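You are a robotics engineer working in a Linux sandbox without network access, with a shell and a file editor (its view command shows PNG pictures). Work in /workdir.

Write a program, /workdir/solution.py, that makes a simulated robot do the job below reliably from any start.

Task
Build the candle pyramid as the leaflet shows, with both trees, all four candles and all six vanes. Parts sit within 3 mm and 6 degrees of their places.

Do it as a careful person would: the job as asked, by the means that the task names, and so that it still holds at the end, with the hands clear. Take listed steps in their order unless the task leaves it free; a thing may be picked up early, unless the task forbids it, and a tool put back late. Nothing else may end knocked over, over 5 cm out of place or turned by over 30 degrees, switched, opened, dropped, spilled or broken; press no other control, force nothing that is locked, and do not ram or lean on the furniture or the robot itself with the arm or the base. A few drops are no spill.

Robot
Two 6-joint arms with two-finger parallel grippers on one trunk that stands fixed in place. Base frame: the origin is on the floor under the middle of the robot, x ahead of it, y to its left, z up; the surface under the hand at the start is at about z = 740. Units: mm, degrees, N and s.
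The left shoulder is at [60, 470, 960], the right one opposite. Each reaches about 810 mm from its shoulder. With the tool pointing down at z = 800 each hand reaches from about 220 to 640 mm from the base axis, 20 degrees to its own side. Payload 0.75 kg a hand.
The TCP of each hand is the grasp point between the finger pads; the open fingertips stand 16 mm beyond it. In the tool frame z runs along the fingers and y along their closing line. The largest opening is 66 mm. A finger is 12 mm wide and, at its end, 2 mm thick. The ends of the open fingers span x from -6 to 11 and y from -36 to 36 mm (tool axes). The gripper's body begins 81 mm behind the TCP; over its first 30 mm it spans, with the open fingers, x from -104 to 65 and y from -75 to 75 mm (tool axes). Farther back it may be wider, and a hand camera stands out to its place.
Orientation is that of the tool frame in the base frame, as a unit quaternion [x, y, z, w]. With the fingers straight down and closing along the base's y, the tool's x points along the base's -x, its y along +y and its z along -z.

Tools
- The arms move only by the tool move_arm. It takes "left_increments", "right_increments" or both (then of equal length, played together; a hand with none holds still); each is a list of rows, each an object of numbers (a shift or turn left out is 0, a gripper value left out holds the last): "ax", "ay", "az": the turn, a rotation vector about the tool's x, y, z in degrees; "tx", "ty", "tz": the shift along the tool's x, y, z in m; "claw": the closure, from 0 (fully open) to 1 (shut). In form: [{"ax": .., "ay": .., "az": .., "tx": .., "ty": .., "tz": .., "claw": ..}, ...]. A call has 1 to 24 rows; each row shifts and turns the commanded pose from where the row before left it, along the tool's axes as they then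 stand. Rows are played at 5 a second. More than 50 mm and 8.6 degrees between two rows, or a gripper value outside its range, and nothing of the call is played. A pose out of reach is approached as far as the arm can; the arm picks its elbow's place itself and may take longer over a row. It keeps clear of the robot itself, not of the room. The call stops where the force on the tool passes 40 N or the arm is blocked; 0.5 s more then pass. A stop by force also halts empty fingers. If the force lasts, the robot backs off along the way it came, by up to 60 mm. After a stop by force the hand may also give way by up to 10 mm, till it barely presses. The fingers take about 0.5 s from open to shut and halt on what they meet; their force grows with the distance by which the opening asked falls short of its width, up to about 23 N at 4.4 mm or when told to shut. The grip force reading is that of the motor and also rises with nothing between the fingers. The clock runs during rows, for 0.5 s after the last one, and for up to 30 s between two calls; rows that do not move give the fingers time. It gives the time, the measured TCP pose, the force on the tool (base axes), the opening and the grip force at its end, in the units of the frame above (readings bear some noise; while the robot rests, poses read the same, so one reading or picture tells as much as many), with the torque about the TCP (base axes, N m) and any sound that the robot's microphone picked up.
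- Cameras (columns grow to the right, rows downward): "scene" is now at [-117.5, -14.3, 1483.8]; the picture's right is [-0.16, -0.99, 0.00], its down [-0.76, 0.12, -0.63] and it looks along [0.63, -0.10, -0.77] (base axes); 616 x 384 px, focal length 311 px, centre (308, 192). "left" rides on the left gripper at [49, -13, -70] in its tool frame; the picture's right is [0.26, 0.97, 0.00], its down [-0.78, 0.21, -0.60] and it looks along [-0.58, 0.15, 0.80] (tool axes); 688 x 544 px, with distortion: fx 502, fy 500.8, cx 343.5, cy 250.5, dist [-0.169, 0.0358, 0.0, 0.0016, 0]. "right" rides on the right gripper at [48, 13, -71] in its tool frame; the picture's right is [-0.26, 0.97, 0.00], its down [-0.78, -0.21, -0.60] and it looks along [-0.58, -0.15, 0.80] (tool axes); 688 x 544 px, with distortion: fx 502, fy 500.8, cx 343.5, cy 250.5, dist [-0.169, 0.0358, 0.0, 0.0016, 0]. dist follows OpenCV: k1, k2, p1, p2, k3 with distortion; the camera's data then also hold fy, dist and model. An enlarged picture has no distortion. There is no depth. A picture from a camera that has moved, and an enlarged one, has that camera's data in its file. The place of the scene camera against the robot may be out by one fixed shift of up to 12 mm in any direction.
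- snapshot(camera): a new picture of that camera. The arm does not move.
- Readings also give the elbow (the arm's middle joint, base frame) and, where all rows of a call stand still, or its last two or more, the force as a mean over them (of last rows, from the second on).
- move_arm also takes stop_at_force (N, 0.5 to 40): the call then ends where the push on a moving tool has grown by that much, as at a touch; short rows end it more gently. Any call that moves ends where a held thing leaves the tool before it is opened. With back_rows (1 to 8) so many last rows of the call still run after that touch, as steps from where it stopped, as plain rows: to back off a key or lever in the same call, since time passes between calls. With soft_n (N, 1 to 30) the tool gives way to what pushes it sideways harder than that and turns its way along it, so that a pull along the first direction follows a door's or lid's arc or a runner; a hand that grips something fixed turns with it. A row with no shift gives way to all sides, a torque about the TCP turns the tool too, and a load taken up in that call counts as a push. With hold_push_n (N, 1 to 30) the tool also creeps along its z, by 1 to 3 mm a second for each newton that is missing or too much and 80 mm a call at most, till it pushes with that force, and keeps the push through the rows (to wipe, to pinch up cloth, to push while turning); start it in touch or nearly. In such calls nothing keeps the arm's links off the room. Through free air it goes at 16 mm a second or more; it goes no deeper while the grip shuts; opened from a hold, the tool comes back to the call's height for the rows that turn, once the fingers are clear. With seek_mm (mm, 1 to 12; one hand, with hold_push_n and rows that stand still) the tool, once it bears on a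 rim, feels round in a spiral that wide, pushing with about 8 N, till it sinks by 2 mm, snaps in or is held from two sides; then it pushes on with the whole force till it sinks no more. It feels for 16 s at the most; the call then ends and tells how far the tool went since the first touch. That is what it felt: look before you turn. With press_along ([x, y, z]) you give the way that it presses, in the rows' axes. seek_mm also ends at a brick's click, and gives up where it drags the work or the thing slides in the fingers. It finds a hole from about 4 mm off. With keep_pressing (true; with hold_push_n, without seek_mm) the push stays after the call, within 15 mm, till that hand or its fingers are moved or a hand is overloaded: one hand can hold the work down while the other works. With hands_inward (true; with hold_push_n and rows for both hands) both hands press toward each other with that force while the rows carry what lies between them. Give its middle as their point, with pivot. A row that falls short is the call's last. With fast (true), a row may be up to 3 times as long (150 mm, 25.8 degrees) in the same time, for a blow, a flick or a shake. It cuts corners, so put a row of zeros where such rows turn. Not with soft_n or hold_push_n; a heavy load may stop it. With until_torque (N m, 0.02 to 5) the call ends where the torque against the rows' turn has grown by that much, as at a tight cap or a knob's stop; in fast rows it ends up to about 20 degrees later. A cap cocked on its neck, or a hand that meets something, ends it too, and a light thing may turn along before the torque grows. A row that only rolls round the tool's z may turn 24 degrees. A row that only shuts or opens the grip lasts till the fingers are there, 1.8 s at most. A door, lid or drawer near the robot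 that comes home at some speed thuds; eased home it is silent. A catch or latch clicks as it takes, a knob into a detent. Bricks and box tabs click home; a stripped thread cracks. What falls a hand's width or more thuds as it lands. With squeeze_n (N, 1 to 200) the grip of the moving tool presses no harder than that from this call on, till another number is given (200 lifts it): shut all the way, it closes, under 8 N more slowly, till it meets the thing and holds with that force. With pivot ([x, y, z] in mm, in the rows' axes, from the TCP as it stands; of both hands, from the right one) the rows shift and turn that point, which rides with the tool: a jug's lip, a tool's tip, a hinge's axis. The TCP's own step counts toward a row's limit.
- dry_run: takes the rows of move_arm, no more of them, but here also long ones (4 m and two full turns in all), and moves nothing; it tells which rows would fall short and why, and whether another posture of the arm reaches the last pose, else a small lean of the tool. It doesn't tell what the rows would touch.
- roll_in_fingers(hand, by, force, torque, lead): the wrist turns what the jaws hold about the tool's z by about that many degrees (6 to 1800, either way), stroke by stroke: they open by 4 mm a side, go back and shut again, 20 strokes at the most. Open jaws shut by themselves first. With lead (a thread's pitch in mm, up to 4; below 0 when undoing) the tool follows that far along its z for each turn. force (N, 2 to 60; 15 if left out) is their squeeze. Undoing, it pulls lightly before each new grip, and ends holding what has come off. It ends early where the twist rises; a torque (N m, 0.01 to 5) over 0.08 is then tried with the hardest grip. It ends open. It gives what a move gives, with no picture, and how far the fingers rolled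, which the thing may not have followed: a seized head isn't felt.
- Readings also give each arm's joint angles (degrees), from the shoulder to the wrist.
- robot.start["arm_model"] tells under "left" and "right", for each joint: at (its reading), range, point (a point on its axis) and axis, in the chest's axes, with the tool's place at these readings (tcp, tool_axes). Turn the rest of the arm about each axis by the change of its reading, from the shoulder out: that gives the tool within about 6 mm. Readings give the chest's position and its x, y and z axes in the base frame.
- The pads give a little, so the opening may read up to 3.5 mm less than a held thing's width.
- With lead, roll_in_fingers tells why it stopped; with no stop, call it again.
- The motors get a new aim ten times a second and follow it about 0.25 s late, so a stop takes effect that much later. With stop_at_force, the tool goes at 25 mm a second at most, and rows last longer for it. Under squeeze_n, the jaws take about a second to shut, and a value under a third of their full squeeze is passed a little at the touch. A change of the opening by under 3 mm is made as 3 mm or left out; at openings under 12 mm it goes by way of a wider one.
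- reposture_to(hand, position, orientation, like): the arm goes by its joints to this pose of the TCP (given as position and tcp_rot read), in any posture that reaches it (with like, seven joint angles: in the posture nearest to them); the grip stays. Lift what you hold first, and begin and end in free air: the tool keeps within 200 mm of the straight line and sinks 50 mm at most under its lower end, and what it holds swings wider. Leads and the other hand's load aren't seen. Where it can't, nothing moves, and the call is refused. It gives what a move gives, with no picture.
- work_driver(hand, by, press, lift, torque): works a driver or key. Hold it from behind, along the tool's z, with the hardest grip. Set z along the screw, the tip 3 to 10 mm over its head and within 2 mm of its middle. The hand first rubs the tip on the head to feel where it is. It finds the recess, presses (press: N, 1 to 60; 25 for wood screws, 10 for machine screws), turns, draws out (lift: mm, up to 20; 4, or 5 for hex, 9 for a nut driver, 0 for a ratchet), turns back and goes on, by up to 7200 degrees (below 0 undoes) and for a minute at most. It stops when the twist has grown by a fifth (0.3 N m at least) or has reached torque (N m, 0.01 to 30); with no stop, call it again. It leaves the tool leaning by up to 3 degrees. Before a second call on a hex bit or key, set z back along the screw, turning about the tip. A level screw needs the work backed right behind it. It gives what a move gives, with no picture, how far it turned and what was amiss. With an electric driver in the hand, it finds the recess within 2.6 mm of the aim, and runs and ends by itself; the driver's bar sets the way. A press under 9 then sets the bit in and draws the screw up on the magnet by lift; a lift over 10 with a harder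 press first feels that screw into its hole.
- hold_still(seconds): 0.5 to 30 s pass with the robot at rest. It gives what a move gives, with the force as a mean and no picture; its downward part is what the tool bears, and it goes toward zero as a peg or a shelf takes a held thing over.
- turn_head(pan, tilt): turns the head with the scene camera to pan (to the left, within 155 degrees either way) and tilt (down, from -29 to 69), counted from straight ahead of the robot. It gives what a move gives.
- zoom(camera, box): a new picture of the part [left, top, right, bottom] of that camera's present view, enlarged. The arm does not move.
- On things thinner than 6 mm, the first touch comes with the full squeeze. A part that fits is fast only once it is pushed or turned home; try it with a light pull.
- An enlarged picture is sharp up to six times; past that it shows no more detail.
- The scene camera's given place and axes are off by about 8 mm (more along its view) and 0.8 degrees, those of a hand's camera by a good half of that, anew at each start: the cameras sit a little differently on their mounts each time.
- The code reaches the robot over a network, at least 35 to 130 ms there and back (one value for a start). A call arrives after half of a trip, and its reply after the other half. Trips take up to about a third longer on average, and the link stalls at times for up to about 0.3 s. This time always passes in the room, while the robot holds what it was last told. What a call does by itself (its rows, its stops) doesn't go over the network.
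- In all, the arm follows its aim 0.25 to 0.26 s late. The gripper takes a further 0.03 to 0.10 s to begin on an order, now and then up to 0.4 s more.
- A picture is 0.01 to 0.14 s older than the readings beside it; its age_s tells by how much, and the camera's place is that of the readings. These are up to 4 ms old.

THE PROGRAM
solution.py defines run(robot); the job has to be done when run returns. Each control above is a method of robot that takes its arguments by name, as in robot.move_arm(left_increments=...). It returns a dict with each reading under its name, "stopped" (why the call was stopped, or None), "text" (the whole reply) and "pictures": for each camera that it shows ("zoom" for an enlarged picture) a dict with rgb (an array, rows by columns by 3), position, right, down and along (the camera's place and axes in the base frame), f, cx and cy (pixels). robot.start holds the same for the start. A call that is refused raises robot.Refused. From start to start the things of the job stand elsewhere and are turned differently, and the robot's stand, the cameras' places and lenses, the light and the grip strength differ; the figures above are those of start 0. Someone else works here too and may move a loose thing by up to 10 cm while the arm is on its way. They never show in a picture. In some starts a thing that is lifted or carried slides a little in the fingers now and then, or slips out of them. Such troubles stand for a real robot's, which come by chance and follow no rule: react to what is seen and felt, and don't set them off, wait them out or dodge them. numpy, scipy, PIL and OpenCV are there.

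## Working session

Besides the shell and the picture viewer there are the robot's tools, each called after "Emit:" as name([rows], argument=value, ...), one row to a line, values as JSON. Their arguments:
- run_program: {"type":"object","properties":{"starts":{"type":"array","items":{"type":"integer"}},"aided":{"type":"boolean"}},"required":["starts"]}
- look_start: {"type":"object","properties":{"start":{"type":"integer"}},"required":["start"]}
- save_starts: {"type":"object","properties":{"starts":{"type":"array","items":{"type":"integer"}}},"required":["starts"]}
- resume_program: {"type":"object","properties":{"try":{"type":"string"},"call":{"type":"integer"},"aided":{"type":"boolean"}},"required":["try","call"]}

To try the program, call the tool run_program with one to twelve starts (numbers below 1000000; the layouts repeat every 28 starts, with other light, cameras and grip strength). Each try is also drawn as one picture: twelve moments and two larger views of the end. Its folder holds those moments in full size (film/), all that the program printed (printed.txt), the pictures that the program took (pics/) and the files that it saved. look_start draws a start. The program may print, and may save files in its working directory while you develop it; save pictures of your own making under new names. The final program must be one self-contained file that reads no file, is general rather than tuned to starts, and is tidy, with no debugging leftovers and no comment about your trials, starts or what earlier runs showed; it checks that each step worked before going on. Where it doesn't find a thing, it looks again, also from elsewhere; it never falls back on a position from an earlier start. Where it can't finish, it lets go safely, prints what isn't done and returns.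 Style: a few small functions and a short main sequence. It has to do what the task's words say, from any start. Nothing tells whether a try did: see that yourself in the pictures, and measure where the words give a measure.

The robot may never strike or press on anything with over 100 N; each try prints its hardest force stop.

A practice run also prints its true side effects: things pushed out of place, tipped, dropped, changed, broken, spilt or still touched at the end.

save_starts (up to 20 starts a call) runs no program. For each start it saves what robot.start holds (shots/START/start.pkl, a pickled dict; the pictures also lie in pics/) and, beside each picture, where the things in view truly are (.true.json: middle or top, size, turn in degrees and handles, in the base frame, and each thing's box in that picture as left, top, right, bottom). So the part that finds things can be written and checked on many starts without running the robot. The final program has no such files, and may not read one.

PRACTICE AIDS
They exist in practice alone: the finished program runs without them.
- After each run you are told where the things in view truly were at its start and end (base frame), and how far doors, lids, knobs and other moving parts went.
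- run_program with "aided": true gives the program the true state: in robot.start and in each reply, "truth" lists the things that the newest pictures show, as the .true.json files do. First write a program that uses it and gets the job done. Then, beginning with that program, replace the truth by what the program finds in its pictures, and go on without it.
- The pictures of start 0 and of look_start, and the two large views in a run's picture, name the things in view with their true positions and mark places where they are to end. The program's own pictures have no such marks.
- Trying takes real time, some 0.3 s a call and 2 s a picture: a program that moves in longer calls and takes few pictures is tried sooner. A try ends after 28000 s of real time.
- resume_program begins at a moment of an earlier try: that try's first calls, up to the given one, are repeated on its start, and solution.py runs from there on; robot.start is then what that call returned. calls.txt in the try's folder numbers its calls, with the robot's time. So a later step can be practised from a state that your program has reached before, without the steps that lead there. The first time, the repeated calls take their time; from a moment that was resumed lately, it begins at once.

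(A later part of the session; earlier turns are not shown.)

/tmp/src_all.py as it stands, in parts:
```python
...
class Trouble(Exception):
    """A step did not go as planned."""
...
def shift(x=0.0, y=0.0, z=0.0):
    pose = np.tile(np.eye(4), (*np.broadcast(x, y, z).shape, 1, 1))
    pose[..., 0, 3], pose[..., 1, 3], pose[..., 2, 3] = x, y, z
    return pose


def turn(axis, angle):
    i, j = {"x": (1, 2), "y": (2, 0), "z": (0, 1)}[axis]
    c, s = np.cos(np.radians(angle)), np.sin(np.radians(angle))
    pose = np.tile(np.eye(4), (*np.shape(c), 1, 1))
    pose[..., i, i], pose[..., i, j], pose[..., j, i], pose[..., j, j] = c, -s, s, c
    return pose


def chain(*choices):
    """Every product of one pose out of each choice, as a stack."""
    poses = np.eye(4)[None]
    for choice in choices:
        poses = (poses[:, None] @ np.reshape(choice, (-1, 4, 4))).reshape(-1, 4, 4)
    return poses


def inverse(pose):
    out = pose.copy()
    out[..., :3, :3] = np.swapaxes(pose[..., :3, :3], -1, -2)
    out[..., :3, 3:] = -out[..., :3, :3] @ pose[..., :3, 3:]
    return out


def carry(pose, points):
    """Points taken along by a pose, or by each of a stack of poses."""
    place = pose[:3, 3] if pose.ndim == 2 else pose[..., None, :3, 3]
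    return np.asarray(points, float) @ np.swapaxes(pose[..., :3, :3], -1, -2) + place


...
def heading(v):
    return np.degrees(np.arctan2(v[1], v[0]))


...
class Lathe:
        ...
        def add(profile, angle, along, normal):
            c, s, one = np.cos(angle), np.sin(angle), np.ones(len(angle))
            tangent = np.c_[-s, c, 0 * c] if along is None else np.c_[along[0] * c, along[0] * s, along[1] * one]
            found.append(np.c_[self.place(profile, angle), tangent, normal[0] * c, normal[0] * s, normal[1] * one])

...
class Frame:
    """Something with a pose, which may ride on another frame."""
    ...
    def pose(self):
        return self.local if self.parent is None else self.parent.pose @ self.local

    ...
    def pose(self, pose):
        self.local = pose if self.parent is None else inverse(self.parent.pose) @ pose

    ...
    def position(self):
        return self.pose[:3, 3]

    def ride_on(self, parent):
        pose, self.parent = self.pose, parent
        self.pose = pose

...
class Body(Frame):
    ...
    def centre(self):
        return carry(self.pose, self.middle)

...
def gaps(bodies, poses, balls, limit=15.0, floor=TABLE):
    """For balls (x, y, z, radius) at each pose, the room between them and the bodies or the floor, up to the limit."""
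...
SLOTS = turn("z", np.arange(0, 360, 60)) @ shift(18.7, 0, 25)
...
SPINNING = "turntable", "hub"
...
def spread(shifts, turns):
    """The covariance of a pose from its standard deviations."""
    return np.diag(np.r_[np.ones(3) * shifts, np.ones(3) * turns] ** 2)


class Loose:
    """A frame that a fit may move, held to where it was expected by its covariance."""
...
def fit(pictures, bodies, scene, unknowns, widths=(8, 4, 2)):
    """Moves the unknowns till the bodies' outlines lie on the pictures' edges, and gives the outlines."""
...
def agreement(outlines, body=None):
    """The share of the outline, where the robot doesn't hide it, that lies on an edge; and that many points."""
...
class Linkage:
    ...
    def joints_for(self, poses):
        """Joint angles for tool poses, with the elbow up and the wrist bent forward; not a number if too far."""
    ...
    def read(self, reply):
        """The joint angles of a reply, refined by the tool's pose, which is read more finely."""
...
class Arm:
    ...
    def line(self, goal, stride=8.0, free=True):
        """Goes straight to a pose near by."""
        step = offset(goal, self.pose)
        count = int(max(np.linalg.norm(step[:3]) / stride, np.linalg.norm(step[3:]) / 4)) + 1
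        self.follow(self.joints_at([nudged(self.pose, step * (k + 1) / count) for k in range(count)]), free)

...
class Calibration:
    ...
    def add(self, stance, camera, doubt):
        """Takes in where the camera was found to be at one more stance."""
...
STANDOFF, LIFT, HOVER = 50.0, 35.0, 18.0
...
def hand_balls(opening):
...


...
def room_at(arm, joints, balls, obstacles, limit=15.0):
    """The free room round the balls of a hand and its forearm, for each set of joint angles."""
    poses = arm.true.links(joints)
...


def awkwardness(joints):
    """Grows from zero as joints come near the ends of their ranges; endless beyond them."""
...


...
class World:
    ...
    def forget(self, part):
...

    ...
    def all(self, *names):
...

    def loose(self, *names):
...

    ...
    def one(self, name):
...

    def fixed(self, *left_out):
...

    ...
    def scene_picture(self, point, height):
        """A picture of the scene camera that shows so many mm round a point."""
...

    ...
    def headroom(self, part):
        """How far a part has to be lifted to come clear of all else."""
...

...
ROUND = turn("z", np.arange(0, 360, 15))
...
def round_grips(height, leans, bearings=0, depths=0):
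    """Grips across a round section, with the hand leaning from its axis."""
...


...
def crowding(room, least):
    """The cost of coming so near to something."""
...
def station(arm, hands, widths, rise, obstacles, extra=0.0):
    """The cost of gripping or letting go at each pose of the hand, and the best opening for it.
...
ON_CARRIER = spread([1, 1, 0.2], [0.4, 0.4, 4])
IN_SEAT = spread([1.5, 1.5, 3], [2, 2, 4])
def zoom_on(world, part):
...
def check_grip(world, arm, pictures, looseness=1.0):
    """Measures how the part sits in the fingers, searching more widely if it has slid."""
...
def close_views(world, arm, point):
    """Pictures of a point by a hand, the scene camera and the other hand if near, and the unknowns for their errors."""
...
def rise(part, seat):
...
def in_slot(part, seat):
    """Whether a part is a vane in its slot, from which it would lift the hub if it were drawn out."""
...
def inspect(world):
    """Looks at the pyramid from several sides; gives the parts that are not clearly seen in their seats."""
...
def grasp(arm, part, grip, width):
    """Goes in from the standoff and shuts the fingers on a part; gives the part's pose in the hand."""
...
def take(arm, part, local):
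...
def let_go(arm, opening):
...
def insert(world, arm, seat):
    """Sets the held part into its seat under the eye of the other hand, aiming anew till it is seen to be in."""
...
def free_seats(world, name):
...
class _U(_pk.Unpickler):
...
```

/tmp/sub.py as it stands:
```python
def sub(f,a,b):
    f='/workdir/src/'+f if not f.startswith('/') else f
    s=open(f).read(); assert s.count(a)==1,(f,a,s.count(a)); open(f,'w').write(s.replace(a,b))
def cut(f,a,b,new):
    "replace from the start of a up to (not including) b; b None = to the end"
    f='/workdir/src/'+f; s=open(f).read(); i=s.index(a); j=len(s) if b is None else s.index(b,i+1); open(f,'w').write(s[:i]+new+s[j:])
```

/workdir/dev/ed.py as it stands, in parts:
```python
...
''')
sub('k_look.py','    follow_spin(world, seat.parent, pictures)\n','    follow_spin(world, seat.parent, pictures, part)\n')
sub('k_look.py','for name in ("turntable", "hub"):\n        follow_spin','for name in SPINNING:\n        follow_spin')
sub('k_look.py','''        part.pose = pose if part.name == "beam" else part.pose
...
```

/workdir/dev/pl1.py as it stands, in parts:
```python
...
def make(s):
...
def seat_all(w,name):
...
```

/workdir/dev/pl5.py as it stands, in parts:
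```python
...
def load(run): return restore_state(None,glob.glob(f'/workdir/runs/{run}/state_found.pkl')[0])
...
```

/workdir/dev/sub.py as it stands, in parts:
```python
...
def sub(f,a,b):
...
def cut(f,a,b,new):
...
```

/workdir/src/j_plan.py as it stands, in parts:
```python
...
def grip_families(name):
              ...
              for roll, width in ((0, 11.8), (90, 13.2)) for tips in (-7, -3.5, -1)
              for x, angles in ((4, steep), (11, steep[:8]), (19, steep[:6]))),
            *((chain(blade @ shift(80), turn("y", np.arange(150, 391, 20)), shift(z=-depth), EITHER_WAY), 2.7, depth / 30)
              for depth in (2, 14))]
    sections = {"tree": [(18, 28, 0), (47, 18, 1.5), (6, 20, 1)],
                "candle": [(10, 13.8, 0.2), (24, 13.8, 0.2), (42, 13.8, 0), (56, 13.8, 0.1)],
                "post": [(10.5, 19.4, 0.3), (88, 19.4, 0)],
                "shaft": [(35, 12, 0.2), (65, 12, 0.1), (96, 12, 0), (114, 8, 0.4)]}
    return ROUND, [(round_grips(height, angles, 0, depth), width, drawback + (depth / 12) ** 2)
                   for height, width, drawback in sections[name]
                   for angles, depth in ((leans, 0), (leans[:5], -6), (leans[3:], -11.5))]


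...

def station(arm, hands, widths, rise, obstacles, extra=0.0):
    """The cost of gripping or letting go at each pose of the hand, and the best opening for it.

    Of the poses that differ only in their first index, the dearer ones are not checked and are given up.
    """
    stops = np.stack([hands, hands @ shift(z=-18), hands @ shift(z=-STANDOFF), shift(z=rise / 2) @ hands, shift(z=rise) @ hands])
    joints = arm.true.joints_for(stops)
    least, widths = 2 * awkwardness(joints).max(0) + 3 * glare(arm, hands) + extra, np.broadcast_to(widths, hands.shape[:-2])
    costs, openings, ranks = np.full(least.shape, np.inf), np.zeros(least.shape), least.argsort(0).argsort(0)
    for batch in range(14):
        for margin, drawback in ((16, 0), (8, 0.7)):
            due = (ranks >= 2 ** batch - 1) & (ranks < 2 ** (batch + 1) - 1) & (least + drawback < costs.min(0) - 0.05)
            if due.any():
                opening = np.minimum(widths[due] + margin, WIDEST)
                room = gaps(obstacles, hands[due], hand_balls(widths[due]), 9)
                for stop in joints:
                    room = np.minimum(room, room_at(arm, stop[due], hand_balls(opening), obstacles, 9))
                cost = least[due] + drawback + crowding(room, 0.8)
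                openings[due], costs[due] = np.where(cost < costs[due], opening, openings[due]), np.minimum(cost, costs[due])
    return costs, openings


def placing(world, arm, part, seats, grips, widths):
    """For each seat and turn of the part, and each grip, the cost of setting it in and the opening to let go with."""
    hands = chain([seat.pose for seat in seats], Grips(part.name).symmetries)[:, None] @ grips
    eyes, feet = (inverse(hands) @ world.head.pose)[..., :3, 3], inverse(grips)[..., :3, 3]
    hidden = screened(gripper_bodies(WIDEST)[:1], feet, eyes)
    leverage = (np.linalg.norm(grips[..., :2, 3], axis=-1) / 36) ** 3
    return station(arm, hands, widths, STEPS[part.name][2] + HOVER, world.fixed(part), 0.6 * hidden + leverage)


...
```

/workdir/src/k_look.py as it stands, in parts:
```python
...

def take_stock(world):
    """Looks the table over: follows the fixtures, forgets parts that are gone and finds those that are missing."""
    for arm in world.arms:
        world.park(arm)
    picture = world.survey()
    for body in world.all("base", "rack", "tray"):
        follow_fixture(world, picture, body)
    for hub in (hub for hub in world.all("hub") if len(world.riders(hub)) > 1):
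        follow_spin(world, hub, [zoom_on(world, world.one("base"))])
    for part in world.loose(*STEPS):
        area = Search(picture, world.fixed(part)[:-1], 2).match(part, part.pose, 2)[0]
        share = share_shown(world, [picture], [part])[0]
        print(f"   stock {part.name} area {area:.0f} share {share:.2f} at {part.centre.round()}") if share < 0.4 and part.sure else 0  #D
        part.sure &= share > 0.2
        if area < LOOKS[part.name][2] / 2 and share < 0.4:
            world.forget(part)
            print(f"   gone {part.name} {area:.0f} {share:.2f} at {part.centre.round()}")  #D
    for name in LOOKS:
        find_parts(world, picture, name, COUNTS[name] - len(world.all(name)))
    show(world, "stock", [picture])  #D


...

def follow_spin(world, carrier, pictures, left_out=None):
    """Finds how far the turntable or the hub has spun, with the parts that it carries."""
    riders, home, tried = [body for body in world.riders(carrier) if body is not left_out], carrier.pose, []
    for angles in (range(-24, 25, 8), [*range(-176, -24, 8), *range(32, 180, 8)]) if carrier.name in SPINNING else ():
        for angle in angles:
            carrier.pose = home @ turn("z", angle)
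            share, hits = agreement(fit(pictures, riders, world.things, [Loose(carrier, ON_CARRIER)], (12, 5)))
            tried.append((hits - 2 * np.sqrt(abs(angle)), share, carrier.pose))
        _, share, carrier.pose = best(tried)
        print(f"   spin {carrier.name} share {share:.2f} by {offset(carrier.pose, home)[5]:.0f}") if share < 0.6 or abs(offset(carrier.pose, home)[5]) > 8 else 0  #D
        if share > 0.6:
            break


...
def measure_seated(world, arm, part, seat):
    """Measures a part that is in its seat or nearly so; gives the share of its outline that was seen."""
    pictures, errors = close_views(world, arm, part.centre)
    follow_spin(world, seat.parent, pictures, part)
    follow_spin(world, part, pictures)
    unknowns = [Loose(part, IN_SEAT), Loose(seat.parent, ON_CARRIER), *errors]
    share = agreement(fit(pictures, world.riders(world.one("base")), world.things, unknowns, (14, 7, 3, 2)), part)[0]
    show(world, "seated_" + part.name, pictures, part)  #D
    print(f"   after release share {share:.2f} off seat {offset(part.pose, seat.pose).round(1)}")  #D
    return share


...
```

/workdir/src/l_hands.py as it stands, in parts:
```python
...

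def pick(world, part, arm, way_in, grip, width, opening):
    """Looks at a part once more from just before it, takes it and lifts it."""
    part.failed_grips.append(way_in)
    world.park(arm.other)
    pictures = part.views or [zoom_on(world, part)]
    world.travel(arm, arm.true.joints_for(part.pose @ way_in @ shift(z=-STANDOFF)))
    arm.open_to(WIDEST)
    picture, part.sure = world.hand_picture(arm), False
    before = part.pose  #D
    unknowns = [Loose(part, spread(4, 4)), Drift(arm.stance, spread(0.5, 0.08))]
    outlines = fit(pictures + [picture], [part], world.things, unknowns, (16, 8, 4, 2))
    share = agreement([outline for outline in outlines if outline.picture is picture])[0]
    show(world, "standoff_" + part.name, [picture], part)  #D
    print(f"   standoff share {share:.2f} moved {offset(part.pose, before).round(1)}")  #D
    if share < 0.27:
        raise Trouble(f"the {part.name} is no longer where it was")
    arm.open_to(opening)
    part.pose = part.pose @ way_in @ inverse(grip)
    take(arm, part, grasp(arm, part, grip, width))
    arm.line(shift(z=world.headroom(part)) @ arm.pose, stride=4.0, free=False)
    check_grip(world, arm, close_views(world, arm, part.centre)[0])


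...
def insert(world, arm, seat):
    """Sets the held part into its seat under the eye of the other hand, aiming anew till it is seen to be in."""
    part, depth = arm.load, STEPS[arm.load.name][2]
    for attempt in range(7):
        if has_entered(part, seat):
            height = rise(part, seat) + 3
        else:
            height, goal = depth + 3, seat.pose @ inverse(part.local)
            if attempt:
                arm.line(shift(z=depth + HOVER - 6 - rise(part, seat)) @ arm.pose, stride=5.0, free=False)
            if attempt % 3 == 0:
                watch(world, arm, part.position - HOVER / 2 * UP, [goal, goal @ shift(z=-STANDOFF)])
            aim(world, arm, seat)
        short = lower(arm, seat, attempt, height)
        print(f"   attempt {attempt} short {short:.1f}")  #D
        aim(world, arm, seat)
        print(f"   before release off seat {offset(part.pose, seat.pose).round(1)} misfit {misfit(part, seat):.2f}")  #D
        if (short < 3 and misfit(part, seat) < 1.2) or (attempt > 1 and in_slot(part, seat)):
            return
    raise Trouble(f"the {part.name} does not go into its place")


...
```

View /workdir/pics/a.png

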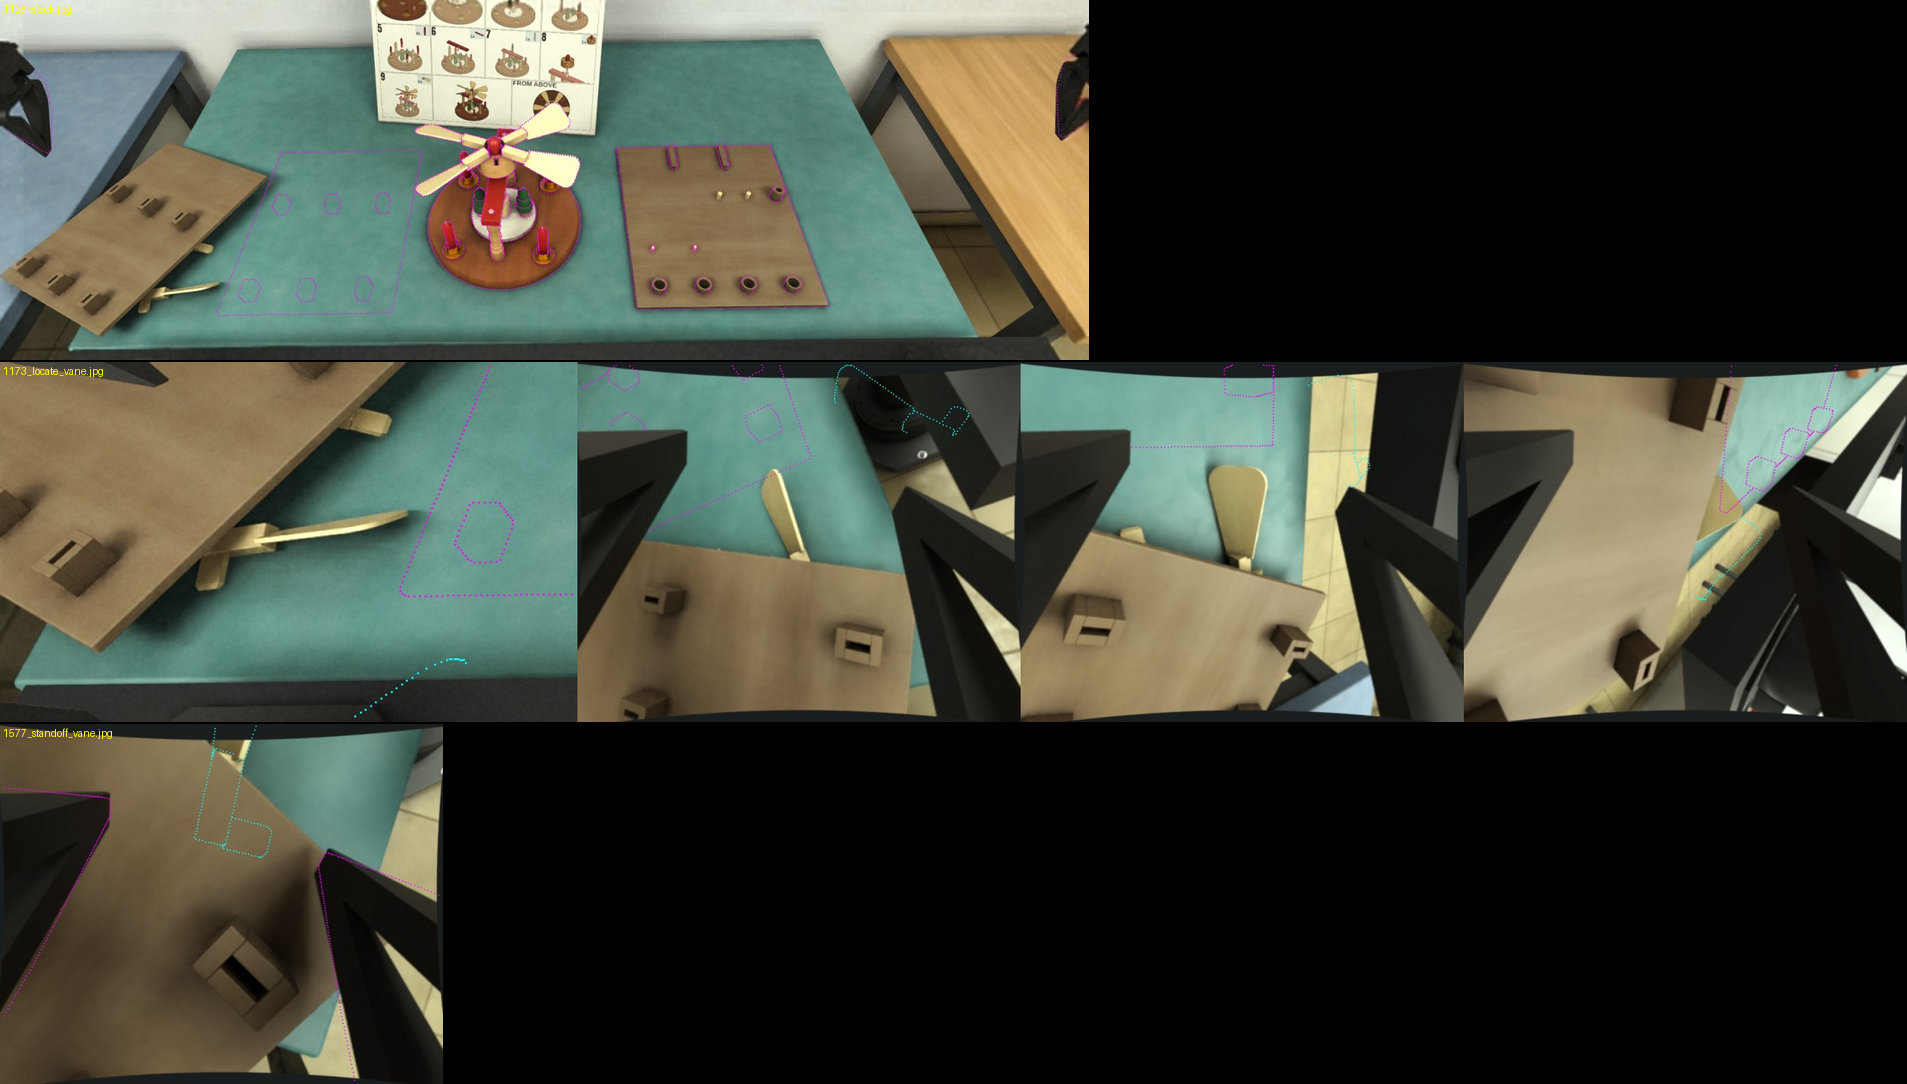

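```bash
cd /workdir/dev; cat sub.py; cat > ca1.py <<'E'
exec(open('of.py').read())
def came_along(world, board, pictures, point):
    home, tried = board.pose, []
    for height, favour in ((0, 1.0), (14, 1), (28, 1)):
        board.pose = shift(z=height) @ home
        share, hits = agreement(fit(pictures, [board], world.things, [Loose(board, spread(3, 3 if height else [.2,.2,1.5]))], (14, 8, 4, 2)))
        tried.append((int(hits), round(share,2), round(carry(board.pose @ inverse(home), point)[2] - point[2])))
    board.pose = home
    return tried
for d in sorted(glob.glob('/workdir/runs/03[34]*')):
    fs=sorted(glob.glob(d+'/ov/*.pkl'))
    for a,b in zip(fs,fs[1:]):
        if 'standoff' in a and 'grip' in b and any(n in a for n in ('vane',)):
            w0,_,p0=_U(open(a,'rb')).load()
            boards=[x for x in w0.all('rack','tray') if gaps([x],p0.pose,np.insert(p0.corners,3,0,1),5,-np.inf)<-2]
            if not boards: continue
            w,pics,p=_U(open(b,'rb')).load()
            print(d[-7:],b[-22:-4],boards[0].name,came_along(w,w.one(boards[0].name),pics,p0.position),flush=True)
E
time python ca1.py
```

```text
def _p(f): return f if f.startswith('/') else '/workdir/src/'+f+('' if f.endswith('.py') else '.py')
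def sub(f,a,b):
    f=_p(f); s=open(f).read(); assert s.count(a)==1,(f,a,s.count(a)); open(f,'w').write(s.replace(a,b))
def cut(f,a,b,new):
    "replace from the start of a up to (not including) b; b None = to the end"
    f=_p(f); s=open(f).read(); i=s.index(a); j=len(s) if b is None else s.index(b,i+1); open(f,'w').write(s[:i]+new+s[j:])
start89 /ov/0850_grip_vane tray [(39, np.float64(0.91), 0), (20, np.float64(0.43), 5), (14, np.float64(0.27), 23)]
start89 /ov/0895_grip_vane tray [(38, np.float64(0.97), 2), (34, np.float64(0.79), 10), (34, np.float64(0.71), 19)]
start89 /ov/1026_grip_vane tray [(63, np.float64(0.97), 1), (53, np.float64(0.84), 6), (21, np.float64(0.36), 27)]
start90 /ov/1410_grip_vane tray [(67, np.float64(0.86), 0), (45, np.float64(0.56), 8), (19, np.float64(0.25), 29)]
start90 /ov/1996_grip_vane tray [(43, np.float64(0.75), 0), (36, np.float64(0.57), 13), (36, np.float64(0.6), 24)]
start91 /ov/0821_grip_vane tray [(47, np.float64(0.9), 0), (37, np.float64(0.71), 5), (0, np.float64(0.0), 28)]
start92 /ov/0864_grip_vane tray [(57, np.float64(0.9), 3), (52, np.float64(0.83), 4), (41, np.float64(0.65), 13)]
start92 /ov/0909_grip_vane tray [(51, np.float64(0.81), 0), (56, np.float64(0.79), 8), (27, np.float64(0.36), 26)]
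start93 /ov/0779_grip_vane tray [(35, np.float64(0.88), 0), (24, np.float64(0.73), 3), (9, np.float64(0.29), 23)]
start93 /ov/0820_grip_vane tray [(48, np.float64(1.0), 2), (47, np.float64(1.0), 6), (0, np.float64(0.0), 28)]
start95 /ov/0932_grip_vane tray [(17, np.float64(0.89), -3), (20, np.float64(0.62), 1), (1, np.float64(0.02), 27)]
start96 /ov/0762_grip_vane tray [(54, np.float64(0.95), -1), (51, np.float64(0.78), 10), (22, np.float64(0.31), 27)]
start96 /ov/0804_grip_vane tray [(28, np.float64(1.0), 1), (19, np.float64(0.54), 7), (14, np.float64(0.41), 24)]
start96 /ov/1135_grip_vane tray [(53, np.float64(0.93), 1), (24, np.float64(0.56), 12), (15, np.float64(0.31), 27)]
start97 /ov/0933_grip_vane tray [(40, np.float64(0.98), 0), (52, np.float64(0.87), 9), (22, np.float64(0.33), 25)]
start98 /ov/0827_grip_vane tray [(66, np.float64(0.87), 0), (72, np.float64(1.0), 0), (20, np.float64(0.27), 22)]
start98 /ov/0868_grip_vane tray [(82, np.float64(0.93), -1), (53, np.float64(0.88), 0), (24, np.float64(0.28), 26)]
start99 /ov/0782_grip_vane tray [(2, np.float64(0.07), 0), (23, np.float64(0.74), 14), (27, np.float64(0.84), 32)]
start99 /ov/0958_grip_vane tray [(0, np.float64(0.0), 0), (0, np.float64(0.0), 14), (1, np.float64(0.02), 32)]
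start99 /ov/1025_grip_vane tray [(0, np.float64(0.0), 0), (0, np.float64(0.0), 14), (0, np.float64(0.0), 28)]
real	0m17.711s
user	0m16.236s
sys	0m0.890s
```

```bash
cd /workdir/dev; cat > e1.py <<'E'
from sub import *
sub('k_look','''def follow_spin(world, carrier, pictures, left_out=None):
    """Finds how far the turntable or the hub has spun, with the parts that it carries."""
    riders, home, tried = [body for body in world.riders(carrier) if body is not left_out], carrier.pose, []
    for angles in (range(-24, 25, 8), [*range(-176, -24, 8), *range(32, 180, 8)]) if carrier.name in SPINNING else ():
        for angle in angles:
            carrier.pose = home @ turn("z", angle)
            share, hits = agreement(fit(pictures, riders, world.things, [Loose(carrier, ON_CARRIER)], (12, 5)))
            tried.append((hits - 2 * np.sqrt(abs(angle)), share, carrier.pose))
''','''def came_along(world, board, pictures):
    """Whether a board has risen with a part that was being drawn out of it."""
    home, hits = board.pose, []
    for height, tilt in ((0, 0.2), (LIFT / 2, 3), (LIFT, 3)):
        board.pose = shift(z=height) @ home
        unknown = Loose(board, spread([3, 3, 1 + tilt], [tilt, tilt, 2]))
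        hits.append(agreement(fit(pictures, [board], world.things, [unknown], (14, 8, 4, 2)))[1])
    board.pose = home
    print(f"   board {board.name} hits {[int(h) for h in hits]}")  #D
    return max(hits) > 2 * hits[0] + 6


def follow_spin(world, carrier, pictures):
    """Finds how far the turntable or the hub has spun, with the parts that it carries."""
    riders, home, tried = world.riders(carrier), carrier.pose, []
    for angles in (range(-24, 25, 8), [*range(-176, -24, 8), *range(32, 180, 8)]) if carrier.name in SPINNING else ():
        for angle in angles:
            carrier.pose = home @ turn("z", angle)
            share, hits = agreement(fit(pictures, riders, world.things, [Loose(carrier, ON_CARRIER)], (12, 5)))
            tried.append((hits * (1 if abs(angle) < 30 else 0.8) - 2 * np.sqrt(abs(angle)), share, carrier.pose))
''')
sub('k_look','''    follow_spin(world, seat.parent, pictures, part)
''','''    follow_spin(world, seat.parent, pictures)
''')
sub('k_look','''def take_stock(world):
''','''def follow_rotor(world, hub):
    """Finds how far the seated hub has spun, and which of its slots hold vanes."""
    pictures, home, known = [world.scene_picture(hub.centre, 320)], hub.pose, len(world.riders(hub)) - 1
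    for vane in world.riders(hub) + world.loose("vane"):
        if vane.name == "vane" and vane.centre[2] > hub.position[2]:
            world.forget(vane)
    vanes = [world.add("vane", slot, hub) for slot in SLOTS]
    follow_spin(world, hub, pictures)
    shares = [agreement(fit(pictures, [vane], world.things, [Loose(vane, IN_SEAT)], (6, 3, 2)))[0] for vane in vanes]
    print(f"   rotor known {known} shares {np.round(shares, 2)}")  #D
    for rank, k in enumerate(np.argsort(shares)[::-1]):
        vanes[k].seat = Frame(SLOTS[k], hub)
        if shares[k] < (0.25 if rank < known else 0.6):
            world.forget(vanes[k])
    if len(world.riders(hub)) == 1:
        hub.pose = home


def take_stock(world):
''')
sub('k_look','''    for hub in (hub for hub in world.all("hub") if len(world.riders(hub)) > 1):
        follow_spin(world, hub, [zoom_on(world, world.one("base"))])
''','''    for hub in (hub for hub in world.all("hub") if hub.seat is not None):
        follow_rotor(world, hub)
''')
sub('l_hands','''    take(arm, part, grasp(arm, part, grip, width))
    arm.line(shift(z=world.headroom(part)) @ arm.pose, stride=4.0, free=False)
    check_grip(world, arm, close_views(world, arm, part.centre)[0])
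''','''    take(arm, part, grasp(arm, part, grip, width))
    lift(world, arm, opening)
''')
sub('l_hands','''def pick(world, part,''','''def lift(world, arm, opening):
    """Lifts a part that was just gripped; puts it back if it jams in a holder and raises the board."""
    part, start = arm.load, arm.pose
    boards = [board for board in world.all("rack", "tray") if gaps([board], part.pose, np.insert(part.corners, 3, 0, 1)) < -2]
    arm.line(shift(z=world.headroom(part)) @ start, stride=4.0, free=False)
    pictures = close_views(world, arm, part.centre)[0]
    if any(came_along(world, board, pictures) for board in boards):
        arm.line(start, stride=3.0, free=False)
        part.failed_grips.append(inverse(part.local))
        part.ride_on(None)
        let_go(arm, opening)
        raise Trouble(f"the {part.name} jams in its holder")
    check_grip(world, arm, pictures)


def pick(world, part,''')
sub('l_hands','''(attempt > 1 and in_slot(part, seat)):''','''(in_slot(part, seat) and (attempt > 1 or rise(part, seat) < 6)):''')
sub('j_plan','''def station(arm, hands, widths, rise, obstacles, extra=0.0):''','''def station(arm, hands, widths, rise, obstacles, extra=0.0, caution=1.0):''')
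sub('j_plan','''drawback + crowding(room, 0.8)
                openings''','''drawback + caution * crowding(room, 0.8)
                openings''')
sub('j_plan','''0.6 * hidden + leverage)''','''0.6 * hidden + leverage, 2.0)''')
E
python e1.py; cat pl3.py; cat pl1.py | head -40
```

```text
from pl1 import *
def desc(g): return f"{g[:3,3].round()} lean {angle_between(g[:3,2],-UP):.0f}"
for s in [1,13,17,18,19,23,26,27,7,11,15,10][int(sys.argv[1])::2]:
    w=make(s)
    for n in ('turntable','tree','post'): seat_all(w,n)
    g=Grips('candle'); p=w.all('candle')[0]; res=[]
    for x in free_seats(w,'candle'):
        on=next(onward_costs(w,p,[x])); res.append((min(c.min() for c in on.values()),x,on))
    c,x,on=best(res); out=f"{s} cup: "+' '.join(f"{a.side[0]} d{np.linalg.norm((x.position-a.true.shoulder[:3,3])[:2]):.0f} {on[a].min():.1f} {desc(g.poses[on[a].argmin()])};" for a in w.arms)
    r=pick_plan(w,w.all('candle'),[x]); out+=f" pick {r[0]:.1f} {r[2].side[0]} {desc(r[3])}"
    seat_all(w,'candle'); r=pick_plan(w,w.all('beam'),free_seats(w,'beam')); print(out,f"| beam {r[0]:.1f} {r[2].side[0]} {desc(r[3])}",flush=True)
from of import *
NAMES={'cross beam':'beam','turntable':'turntable','fan hub':'hub','little fir tree':'tree','slim candle':'candle','turned post':'post','centre shaft':'shaft'}
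def make(s):
    w,_,_=sit('025*/ov/0458'); w.things=[]; T=truth(s)
    for a in w.arms: a.true.shoulder=a.nominal.shoulder
    t=[t for t in T if t['name']=='pyramid base'][0]; w.add('base',shift(*t['centre'][:2],740)@turn('z',t['yaw']))
    C=[t for t in T if t['name']=='slim candle']; yaw=C[0]['yaw']; sh=[t for t in T if t['name']=='centre shaft']
    if len(C)==4: w.add('rack',shift(*np.mean([c['centre'][:2] for c in C],0),740)@turn('z',yaw))
    for t in T:
        if t['name'] in NAMES:
            b=w.add(NAMES[t['name']],np.eye(4)); R=turn('z',t['yaw'])
            if b.name=='tree' and t.get('tilt',0)>40: R=R@turn('y',t['tilt'])
            b.pose=shift(*t['centre'])@R@shift(*-b.middle)
            if b.name!='tree' and t.get('tilt',0)<3: b.pose=shift(z=t['foot_top_z'][0]-b.position[2])@b.pose
    return w
def seat_all(w,name):
    for p,s in zip(w.all(name),free_seats(w,name)): p.parent,p.local,p.seat=s.parent,s.local,s
if __name__=='__main__':
  for s in range(int(sys.argv[1]),28,2):
    w=make(s); out=[]
    for name in list(STEPS)[:7]:
        r=[]
        for p in w.all(name):
          for seats in ([free_seats(w,name)] if name!='candle' else [[x] for x in free_seats(w,name)][len(r):len(r)+1]):
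            g=Grips(name); T_=g.turned.reshape(-1,4,4); c0=min(station(a,p.pose@T_,np.resize(g.widths,len(T_)),35,w.fixed(p),np.resize(g.drawbacks,len(T_)))[0].min() for a in w.arms); c=pick_plan(w,[p],seats)[0] if c0<np.inf else c0
            r.append((c0,c))
        bad=[f'{a:.1f}/{b:.1f}' for a,b in r if b>2.5]
        if bad: out.append(name+' '+' '.join(bad))
        if len(w.all(name))<COUNTS[name]: out.append(name+'?'); w.add(name,shift(0,0,0))
        seat_all(w,name)
    p=w.add('vane',shift(0,0,0)); g=Grips('vane'); top=np.abs(g.widths-11.8)<.1
    c=np.min([[placing(w,a,p,[x],g.poses[top],g.widths[top])[0].min() for x in free_seats(w,'vane')] for a in w.arms],0)
    print(s,'; '.join(out),'| slots',c.round(1),flush=True)
```

```bash
cd /workdir/dev; cat > fr1.py <<'E'
exec(open('of.py').read())
for d in sorted(glob.glob('/workdir/runs/03[234]*')):
    n=0
    for f in sorted(glob.glob(d+'/ov/*stock.pkl')+glob.glob(d+'/ov/*inspect.pkl')):
        w,pics,_=_U(open(f,'rb')).load()
        hubs=[h for h in w.all('hub') if h.seat is not None]
        if not hubs: continue
        n+=1
        if n>4: continue
        w.scene_picture=lambda *a: pics[-1]
        print(d[-7:],f[-16:-4],end=' '); t=time.time(); follow_rotor(w,hubs[0])
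E
(time python fr1.py 2>&1 | grep -v "^   spin" | sed 's/   spin.*//' | paste -sd' ' | sed 's/start/\nstart/g') > /tmp/fr1.txt 2>&1 &
python pl3.py 0; wait; cat /tmp/fr1.txt
```

```text
start58 v/0614_stock     rotor known 0 shares [0.23 0.14 0.16 0.17 0.05 0.15] 
start58 v/0836_stock     rotor known 3 shares [0.11 0.13 0.16 0.99 0.99 0.94] 
start58 v/0969_stock    rotor known 5 shares [0.9  0.16 0.99 1.   0.98 0.95] 
start58 v/0987_stock    rotor known 5 shares [0.76 0.15 0.99 1.   0.98 0.96] 
start59 v/0657_stock     rotor known 0 shares [0.19 0.04 0.18 0.08 0.01 0.05] 
start59 v/0773_stock     rotor known 2 shares [1.   0.98 0.14 0.01 0.02 0.01] 
start59 v/1029_stock    rotor known 5 shares [0.98 0.98 1.   0.97 0.98 0.02] 
start59 1108_inspect    rotor known 6 shares [1.   0.99 1.   0.97 0.96 0.97] 
start60 v/0621_stock     rotor known 0 shares [0.03 0.08 0.12 0.03 0.1  0.11] 
start60 0935_inspect    rotor known 6 shares [1.   1.   0.98 0.96 0.89 0.96] 
start61 v/0636_stock     rotor known 0 shares [0.13 0.02 0.13 0.29 0.14 0.11] 
start61 1023_inspect     rotor known 6 shares [0.03 0.88 0.84 0.22 1.   0.97] 
start61 v/1033_stock     rotor known 4 shares [0.07 0.91 0.98 0.32 0.95 1.  ] 
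start61 v/1061_stock     rotor known 4 shares [0.07 0.9  0.97 0.27 0.95 1.  ] 
start86 v/0715_stock     rotor known 0 shares [0.26 0.17 0.1  0.15 0.14 0.13] 
start89 v/0765_stock     rotor known 0 shares [0.12 0.09 0.18 0.18 0.04 0.04] 
start89 1205_inspect    rotor known 6 shares [0.8  0.99 1.   0.99 0.97 0.77] 
start90 v/1133_stock     rotor known 0 shares [0.25 0.17 0.11 0.04 0.01 0.12] 
start90 v/1174_stock     rotor known 0 shares [0.25 0.18 0.11 0.03 0.02 0.13] 
start90 v/1543_stock     rotor known 4 shares [1.   0.97 0.05 0.9  0.13 0.98] 
start90 v/1616_stock     rotor known 4 shares [1.   0.81 0.11 0.96 0.14 0.95] 
start91 v/0787_stock     rotor known 0 shares [0.17 0.03 0.06 0.32 0.08 0.01] 
start92 v/0781_stock     rotor known 0 shares [0.01 0.13 0.15 0.1  0.17 0.05] 
start92 1127_inspect    rotor known 6 shares [0.99 1.   1.   0.97 0.9  0.93] 
start93 v/0742_stock     rotor known 0 shares [0.1  0.14 0.1  0.13 0.14 0.01] 
start93 v/0965_stock     rotor known 3 shares [0.71 0.08 1.   0.98 0.97 0.03] 
start93 v/1005_stock     rotor known 3 shares [0.14 0.12 0.18 0.04 0.09 0.07] 
start93 v/1027_stock     rotor known 3 shares [0.18 0.32 0.04 0.02 0.09 0.07] 
start94 v/0723_stock     rotor known 0 shares [0.01 0.15 0.08 0.05 0.01 0.06] 
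start94 1225_inspect    rotor known 6 shares [0.99 1.   1.   0.96 0.96 0.99] 
start95 v/0739_stock     rotor known 0 shares [0.06 0.09 0.12 0.25 0.13 0.07] 
start95 1188_inspect    rotor known 6 shares [0.94 1.   0.99 0.99 0.93 0.91] 
start96 v/0724_stock     rotor known 0 shares [0.17 0.02 0.15 0.19 0.08 0.12] 
start96 v/0962_stock     rotor known 2 shares [0.12 0.99 0.94 0.03 0.06 1.  ] 
start96 v/1043_stock     rotor known 2 shares [0.2  1.   0.86 0.22 0.01 1.  ] 
start96 v/1300_stock     rotor known 4 shares [0.09 0.04 0.06 0.2  0.12 0.02] 
start97 v/0756_stock     rotor known 0 shares [0.04 0.11 0.12 0.03 0.06 0.  ] 
start97 1173_inspect    rotor known 6 shares [0.97 0.98 0.85 0.99 0.97 0.96] 
start98 v/0701_stock     rotor known 0 shares [0.04 0.12 0.13 0.05 0.13 0.09] 
start98 1037_inspect    rotor known 6 shares [0.99 1.   0.99 0.97 0.95 0.96] 
start99 v/0743_stock     rotor known 0 shares [0.07 0.09 0.02 0.15 0.1  0.11] 
start99 v/0804_stock     rotor known 0 shares [0.42 0.09 0.11 0.08 0.07 0.04] 
start99 v/0868_stock     rotor known 1 shares [0.1  0.08 0.15 0.03 0.94 0.04] 
start99 v/1129_stock     rotor known 4 shares [0.11 1.   0.96 0.13 0.95 1.  ]

real	6m35.968s
user	5m49.697s
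sys	0m2.068sTraceback (most recent call last):
  File "/workdir/dev/pl3.py", line 4, in <module>
    w=make(s)
  File "/workdir/dev/pl1.py", line 4, in make
    w,_,_=sit('025*/ov/0458'); w.things=[]; T=truth(s)
          ~~~^^^^^^^^^^^^^^^^
  File "/workdir/dev/of.py", line 9, in sit
    return _U(open(sorted(glob.glob('/workdir/runs/'+pat+'*.pkl'))[0],'rb')).load()
                   ~~~~~~~~~~~~~~~~~~~~~~~~~~~~~~~~~~~~~~~~~~~~~~~^^^
IndexError: list index out of range
```

```bash
cd /workdir/dev; cat > e2.py <<'E'
from sub import *
cut('k_look','def follow_rotor','def take_stock','''def follow_rotor(world, hub):
    """Finds how far the seated hub has spun, and which of its slots hold vanes."""
    pictures, home = [world.scene_picture(hub.centre, 320)], hub.pose
    for vane in world.riders(hub) + world.loose("vane"):
        if vane.name == "vane" and vane.centre[2] > hub.position[2]:
            world.forget(vane)
    vanes = [world.add("vane", slot, hub) for slot in SLOTS]
    follow_spin(world, hub, pictures)
    for vane, slot in zip(vanes, SLOTS):
        vane.seat = Frame(slot, hub)
        if agreement(fit(pictures, [vane], world.things, [Loose(vane, IN_SEAT)], (9, 5, 3, 2)))[0] < 0.55:
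            world.forget(vane)
    print(f"   rotor holds {len(world.riders(hub)) - 1}")  #D
    if world.riders(hub) == [hub]:
        hub.pose = home


''')
E
python e2.py; ls ../runs; ls ../runs/034_start98/ov | head -3; sed -i "s#sit('025\*/ov/0458')#sit('034_start98/ov/0701')#" pl1.py; (python pl3.py 1 > /tmp/p1.txt 2>&1 &  python pl3.py 0; wait; cat /tmp/p1.txt)
```

```text
003_start1
004_start0
005_start0
006_start0
007_start0
008_start0
008_start18
008_start7
009_start0
010_start0
011_start0
012_start0
013_start0
014_start0
015_start0
015_start7
016_start0
017_start0
018_start31
018_start36
018_start37
018_start38
018_start45
018_start49
018_start50
018_start51
019_start0
020_start0
021_start0
021_start31
021_start50
022_start0
023_start0
024_start0
025_start0
026_start1
027_start18
027_start23
028_start0
029_start0
030_start0
031_start0
032_start58
032_start59
032_start60
032_start61
033_start86
033_start89
033_start90
033_start91
033_start92
033_start93
034_start94
034_start95
034_start96
034_start97
034_start98
034_start99
0088_stock.jpg
0088_stock.pkl
0092_locate_turntable.jpg
1 cup: l d689 0.0 [-5.  0. 59.] lean 60; r d725 1.7 [-8.  0. 64.] lean 45; pick 3.7 r [ 4.  1. 60.] lean 45 | beam 7.0 r [83. -1. 15.] lean 38
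17 cup: l d756 inf [ 0.  0. 10.] lean 0; r d663 0.0 [ 0.  0. 56.] lean 45; pick 0.8 r [ 0.  0. 56.] lean 60 | beam 5.8 r [83. -1. 12.] lean 38
19 cup: l d665 0.0 [ 0.  0. 42.] lean 45; r d751 inf [ 0.  0. 10.] lean 0; pick 1.6 l [-4. -4. 59.] lean 60 | beam 9.3 r [-75.  -3.  15.] lean 38
26 cup: l d713 1.2 [-4.  0. 60.] lean 45; r d652 0.0 [ 0.  0. 42.] lean 45; pick 0.8 r [ 0.  0. 56.] lean 60 | beam 9.8 r [-70.  -1.  19.] lean 38
7 cup: l d579 0.0 [ 0.  0. 42.] lean 0; r d590 0.0 [ 0.  0. 42.] lean 15; pick 0.0 r [ 0.  0. 42.] lean 15 | beam 3.5 r [-53.   0.  13.] lean 30
15 cup: l d540 0.0 [ 0.  0. 42.] lean 0; r d566 0.0 [ 0.  0. 42.] lean 0; pick 0.0 r [ 0.  0. 42.] lean 15 | beam 3.2 r [28.  0. 17.] lean 15
13 cup: l d673 0.0 [-4.  0. 60.] lean 45; r d653 0.0 [ 0.  0. 56.] lean 45; pick 0.8 r [ 0.  0. 56.] lean 60 | beam 8.8 l [-83.  -1.  15.] lean 38
18 cup: l d727 0.6 [-10.   0.  62.] lean 60; r d688 1.1 [-8.  0. 64.] lean 45; pick 1.8 r [ 3. -1. 61.] lean 30 | beam inf l [2. 0. 7.] lean 60
23 cup: l d747 inf [ 0.  0. 10.] lean 0; r d756 inf [ 0.  0. 10.] lean 0; pick inf l [ 0.  0. 10.] lean 0 | beam inf l [2. 0. 7.] lean 60
27 cup: l d663 0.0 [ 0.  0. 56.] lean 45; r d637 0.0 [ 0.  0. 42.] lean 30; pick 0.1 r [ 0.  0. 56.] lean 15 | beam 7.6 r [-81.   2.  15.] lean 38
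11 cup: l d705 1.2 [-8.  0. 64.] lean 45; r d659 0.0 [ 0.  0. 56.] lean 45; pick 0.8 r [ 0.  0. 56.] lean 60 | beam 3.2 r [28.  0. 17.] lean 15
10 cup: l d675 0.1 [-8.  0. 64.] lean 45; r d623 0.0 [ 0.  0. 42.] lean 30; pick 0.1 r [ 0.  0. 56.] lean 15 | beam 0.2 r [ 2.  0. 11.] lean 45
```

```bash
cd /workdir/dev; cat > e3.py <<'E'
from sub import *
sub('j_plan','''    return ROUND, [(round_grips(height, angles, 0, depth), width, drawback + (depth / 12) ** 2)
                   for height, width, drawback in sections[name]
                   for angles, depth in ((leans, 0), (leans[:5], -6), (leans[3:], -11.5))]''','''    return ROUND, [(round_grips(height, angles, 0, depth), width, drawback + (depth / 12) ** 2)
                   for height, width, drawback in sections[name]
                   for angles, depth in (([*leans, 52], 0), ([*leans[:5], 52], -6), ([*leans[3:], 52], -11.5))]''')
E
python e3.py; sed -i 's/for s in \[1,13,17,18,19,23,26,27,7,11,15,10\]\[int(sys.argv\[1\])::2\]/for s in map(int,sys.argv[1:])/' pl3.py; python pl3.py 23 & python pl3.py 18 1; wait
```

```text
18 cup: l d727 0.3 [-9.  0. 63.] lean 52; r d688 1.1 [-8.  0. 64.] lean 45; pick 1.8 r [ 3. -1. 61.] lean 30 | beam inf l [2. 0. 7.] lean 60
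23 cup: l d747 inf [ 0.  0. 10.] lean 0; r d756 6.9 [-9.  0. 63.] lean 52; pick 9.5 r [-6. -6. 63.] lean 52 | beam inf l [2. 0. 7.] lean 60
1 cup: l d689 0.0 [-5.  0. 60.] lean 52; r d725 1.7 [-8.  0. 64.] lean 45; pick 3.7 r [ 4.  1. 60.] lean 45 | beam 7.0 r [83. -1. 15.] lean 38
```

```bash
cd /workdir/dev; cat > pl8.py <<'E'
from pl1 import *
w=make(23)
for n in ('turntable','tree','post'): seat_all(w,n)
print(w.one('base').position, heading(w.one('base').pose[:,0]), [p.position.round() for p in w.all('post','tree')])
seat=max(free_seats(w,'candle'),key=lambda s:s.position[0]); print(seat.position)
p=w.all('candle')[0]
for arm in w.arms:
  out=[]
  for lean in (40,45,48,52,56,60,68,75,90,100):
    for h,d in ((56,-11.5),(56,-6),(56,0),(42,0),(24,0)):
        hands=chain(seat.pose,turn('z',np.arange(0,360,3)),round_grips(h,[lean],0,d))
        stops=np.stack([hands, hands @ shift(z=-STANDOFF), shift(z=33) @ hands]); J=arm.true.joints_for(stops); aw=awkwardness(J).max(0)
        ok=np.isfinite(aw)
        if not ok.any(): continue
        room=room_at(arm,J[:,ok],hand_balls(22),w.fixed(p),9).min(0); c=2*aw[ok]+2*crowding(room,.8); k=c.argmin()
        out.append((c[k],lean,h,d,round(heading(hands[ok][k][:3,2])),aw[ok][k].round(2),room[k].round(1),J[0,ok][k].round()))
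  for o in sorted(out,key=lambda o:o[0])[:8]: print(arm.side,o)
E
python pl8.py | sed 's/np.float64//g'
```

```text
[570. -57. 740.] 85.0 [array([536., -54., 767.]), array([604., -60., 767.]), array([577.,  18., 758.]), array([ 563., -132.,  758.])]
[646.65   7.31 761.  ]
left ((1.6190180707658668), 60, 56, -11.5, -59, (0.8), (7.5), array([ 32.,  66.,  45.,  63.,  26., -75.]))
left ((1.6219533826401085), 68, 56, -11.5, -59, (0.8), (7.7), array([  31.,   66.,   50.,   93.,   26., -105.]))
left ((1.9913376222624877), 56, 56, -11.5, -59, (0.97), (7.2), array([ 32.,  67.,  40.,  49.,  29., -61.]))
left ((2.2107931469642343), 75, 56, -11.5, -56, (0.97), (5.8), array([  32.,   66.,   55.,  120.,   27., -130.]))
left ((2.717132125019554), 68, 56, -6, -56, (0.99), (4.6), array([32., 66., 50., 96., 22., 75.]))
left ((3.0518027851152434), 60, 56, -6, -56, (0.98), (4.0), array([ 33.,  66.,  44.,  61.,  23., 109.]))
left ((4.5903783020844156), 52, 56, -11.5, -53, (0.78), (2.0), array([ 34.,  66.,  40.,  33.,  28., -42.]))
left ((5.611589833533266), 75, 56, -6, -53, (1.24), (1.9), array([  33.,   67.,   54.,  126.,   24., -134.]))
right ((2.3848039435614616), 52, 56, -11.5, 43, (1.11), (6.2), array([ 38.,  67.,  37.,  10.,  24., -12.]))
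right ((inf), 56, 56, -11.5, 28, (1.07), (-6.6), array([ 42.,  66.,  41., -35.,  21.,  42.]))
right ((inf), 60, 56, -11.5, 25, (1.09), (-9.3), array([ 44.,  66.,  44., -56.,  19.,  64.]))
right ((inf), 60, 56, -6, 31, (1.51), (-5.5), array([ 42.,  67.,  44., -43.,  14.,  47.]))
right ((inf), 68, 56, -11.5, 22, (1.19), (-12.9), array([ 45.,  67.,  48., -93.,  21., 102.]))
right ((inf), 68, 56, -6, 28, (1.53), (-17.2), array([  43.,   67.,   49., -101.,   14.,  107.]))
right ((inf), 75, 56, -11.5, 28, (1.51), (-15.6), array([  43.,   67.,   54., -135.,   21.,  141.]))
right ((inf), 75, 56, -6, 34, (2.66), (-23.5), array([  41.,   67.,   53., -156.,   17.,  159.]))
```

```bash
cd /workdir/dev; cat > e4.py <<'E'
from sub import *
sub('j_plan','''    return ROUND, [(round_grips(height, angles, 0, depth), width, drawback + (depth / 12) ** 2)
                   for height, width, drawback in sections[name]
                   for angles, depth in (([*leans, 52], 0), ([*leans[:5], 52], -6), ([*leans[3:], 52], -11.5))]''','''    return turn("z", np.arange(0, 360, 6)) if name == "candle" else ROUND, [
        (round_grips(height, angles, 0, depth), width, drawback + (depth / 12) ** 2)
        for height, width, drawback in sections[name] for angles, depth in ((leans, 0), (leans[:5], -6), (leans[3:], -11.5))]''')
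E
python e4.py; time python pl3.py 23 & python pl3.py 18 1; wait; python - <<'E'
import pickle
s=pickle.load(open('/workdir/shots/0/start.pkl','rb')); print([j['range'] for j in s['arm_model']['left']['joints']] if 'joints' in s['arm_model']['left'] else s['arm_model']['left'])
E
```

```text
18 cup: l d727 0.2 [-10.   0.  62.] lean 60; r d688 1.0 [-4.  0. 60.] lean 45; pick 1.8 r [-2. -2. 61.] lean 30 | beam inf l [2. 0. 7.] lean 60
1 cup: l d589 0.0 [ 0.  0. 42.] lean 15; r d627 0.0 [ 0.  0. 42.] lean 15; pick 0.0 r [ 0.  0. 42.] lean 15 | beam 7.0 r [83. -1. 15.] lean 38
23 cup: l d747 2.3 [-10.   0.  62.] lean 60; r d756 inf [ 0.  0. 10.] lean 0; pick 11.5 r [-9. -4. 30.] lean 60 | beam inf l [2. 0. 7.] lean 60
{'at': [64.59, 38.48, 0.0, 52.82, 0.03, 89.75, 64.16], 'range': [[-175.0, 175.0], [-104.0, 70.0], [0.0, 0.0], [2.0, 178.0], [-175.0, 175.0], [-105.0, 126.0], [-175.0, 175.0]], 'point': [[60.0, 470.0, -48.1], [60.0, 470.0, 0.0], [60.0, 470.0, 0.0], [160.1, 259.3, 197.8], [245.9, 78.7, 193.3], [288.8, -11.6, 191.0], [287.9, -9.9, 86.3]], 'axis': [[0.0, 0.0, -1.0], [0.9032, 0.4291, 0.0], [0.0, 0.0, 0.0], [0.9032, 0.4291, 0.0], [-0.429, 0.903, 0.0226], [0.9032, 0.4291, -0.0006], [0.0084, -0.0162, 0.9998]], 'slides': [False, False, False, False, False, False, False], 'tcp': [287.2, -8.4, -8.7], 'tool_axes': [[-0.9999, 0.0067, 0.0077], [0.0068, 0.9998, 0.0162], [-0.0076, 0.0162, -0.9998]]}
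real	1m26.029s
user	1m51.287s
sys	0m8.718s
```

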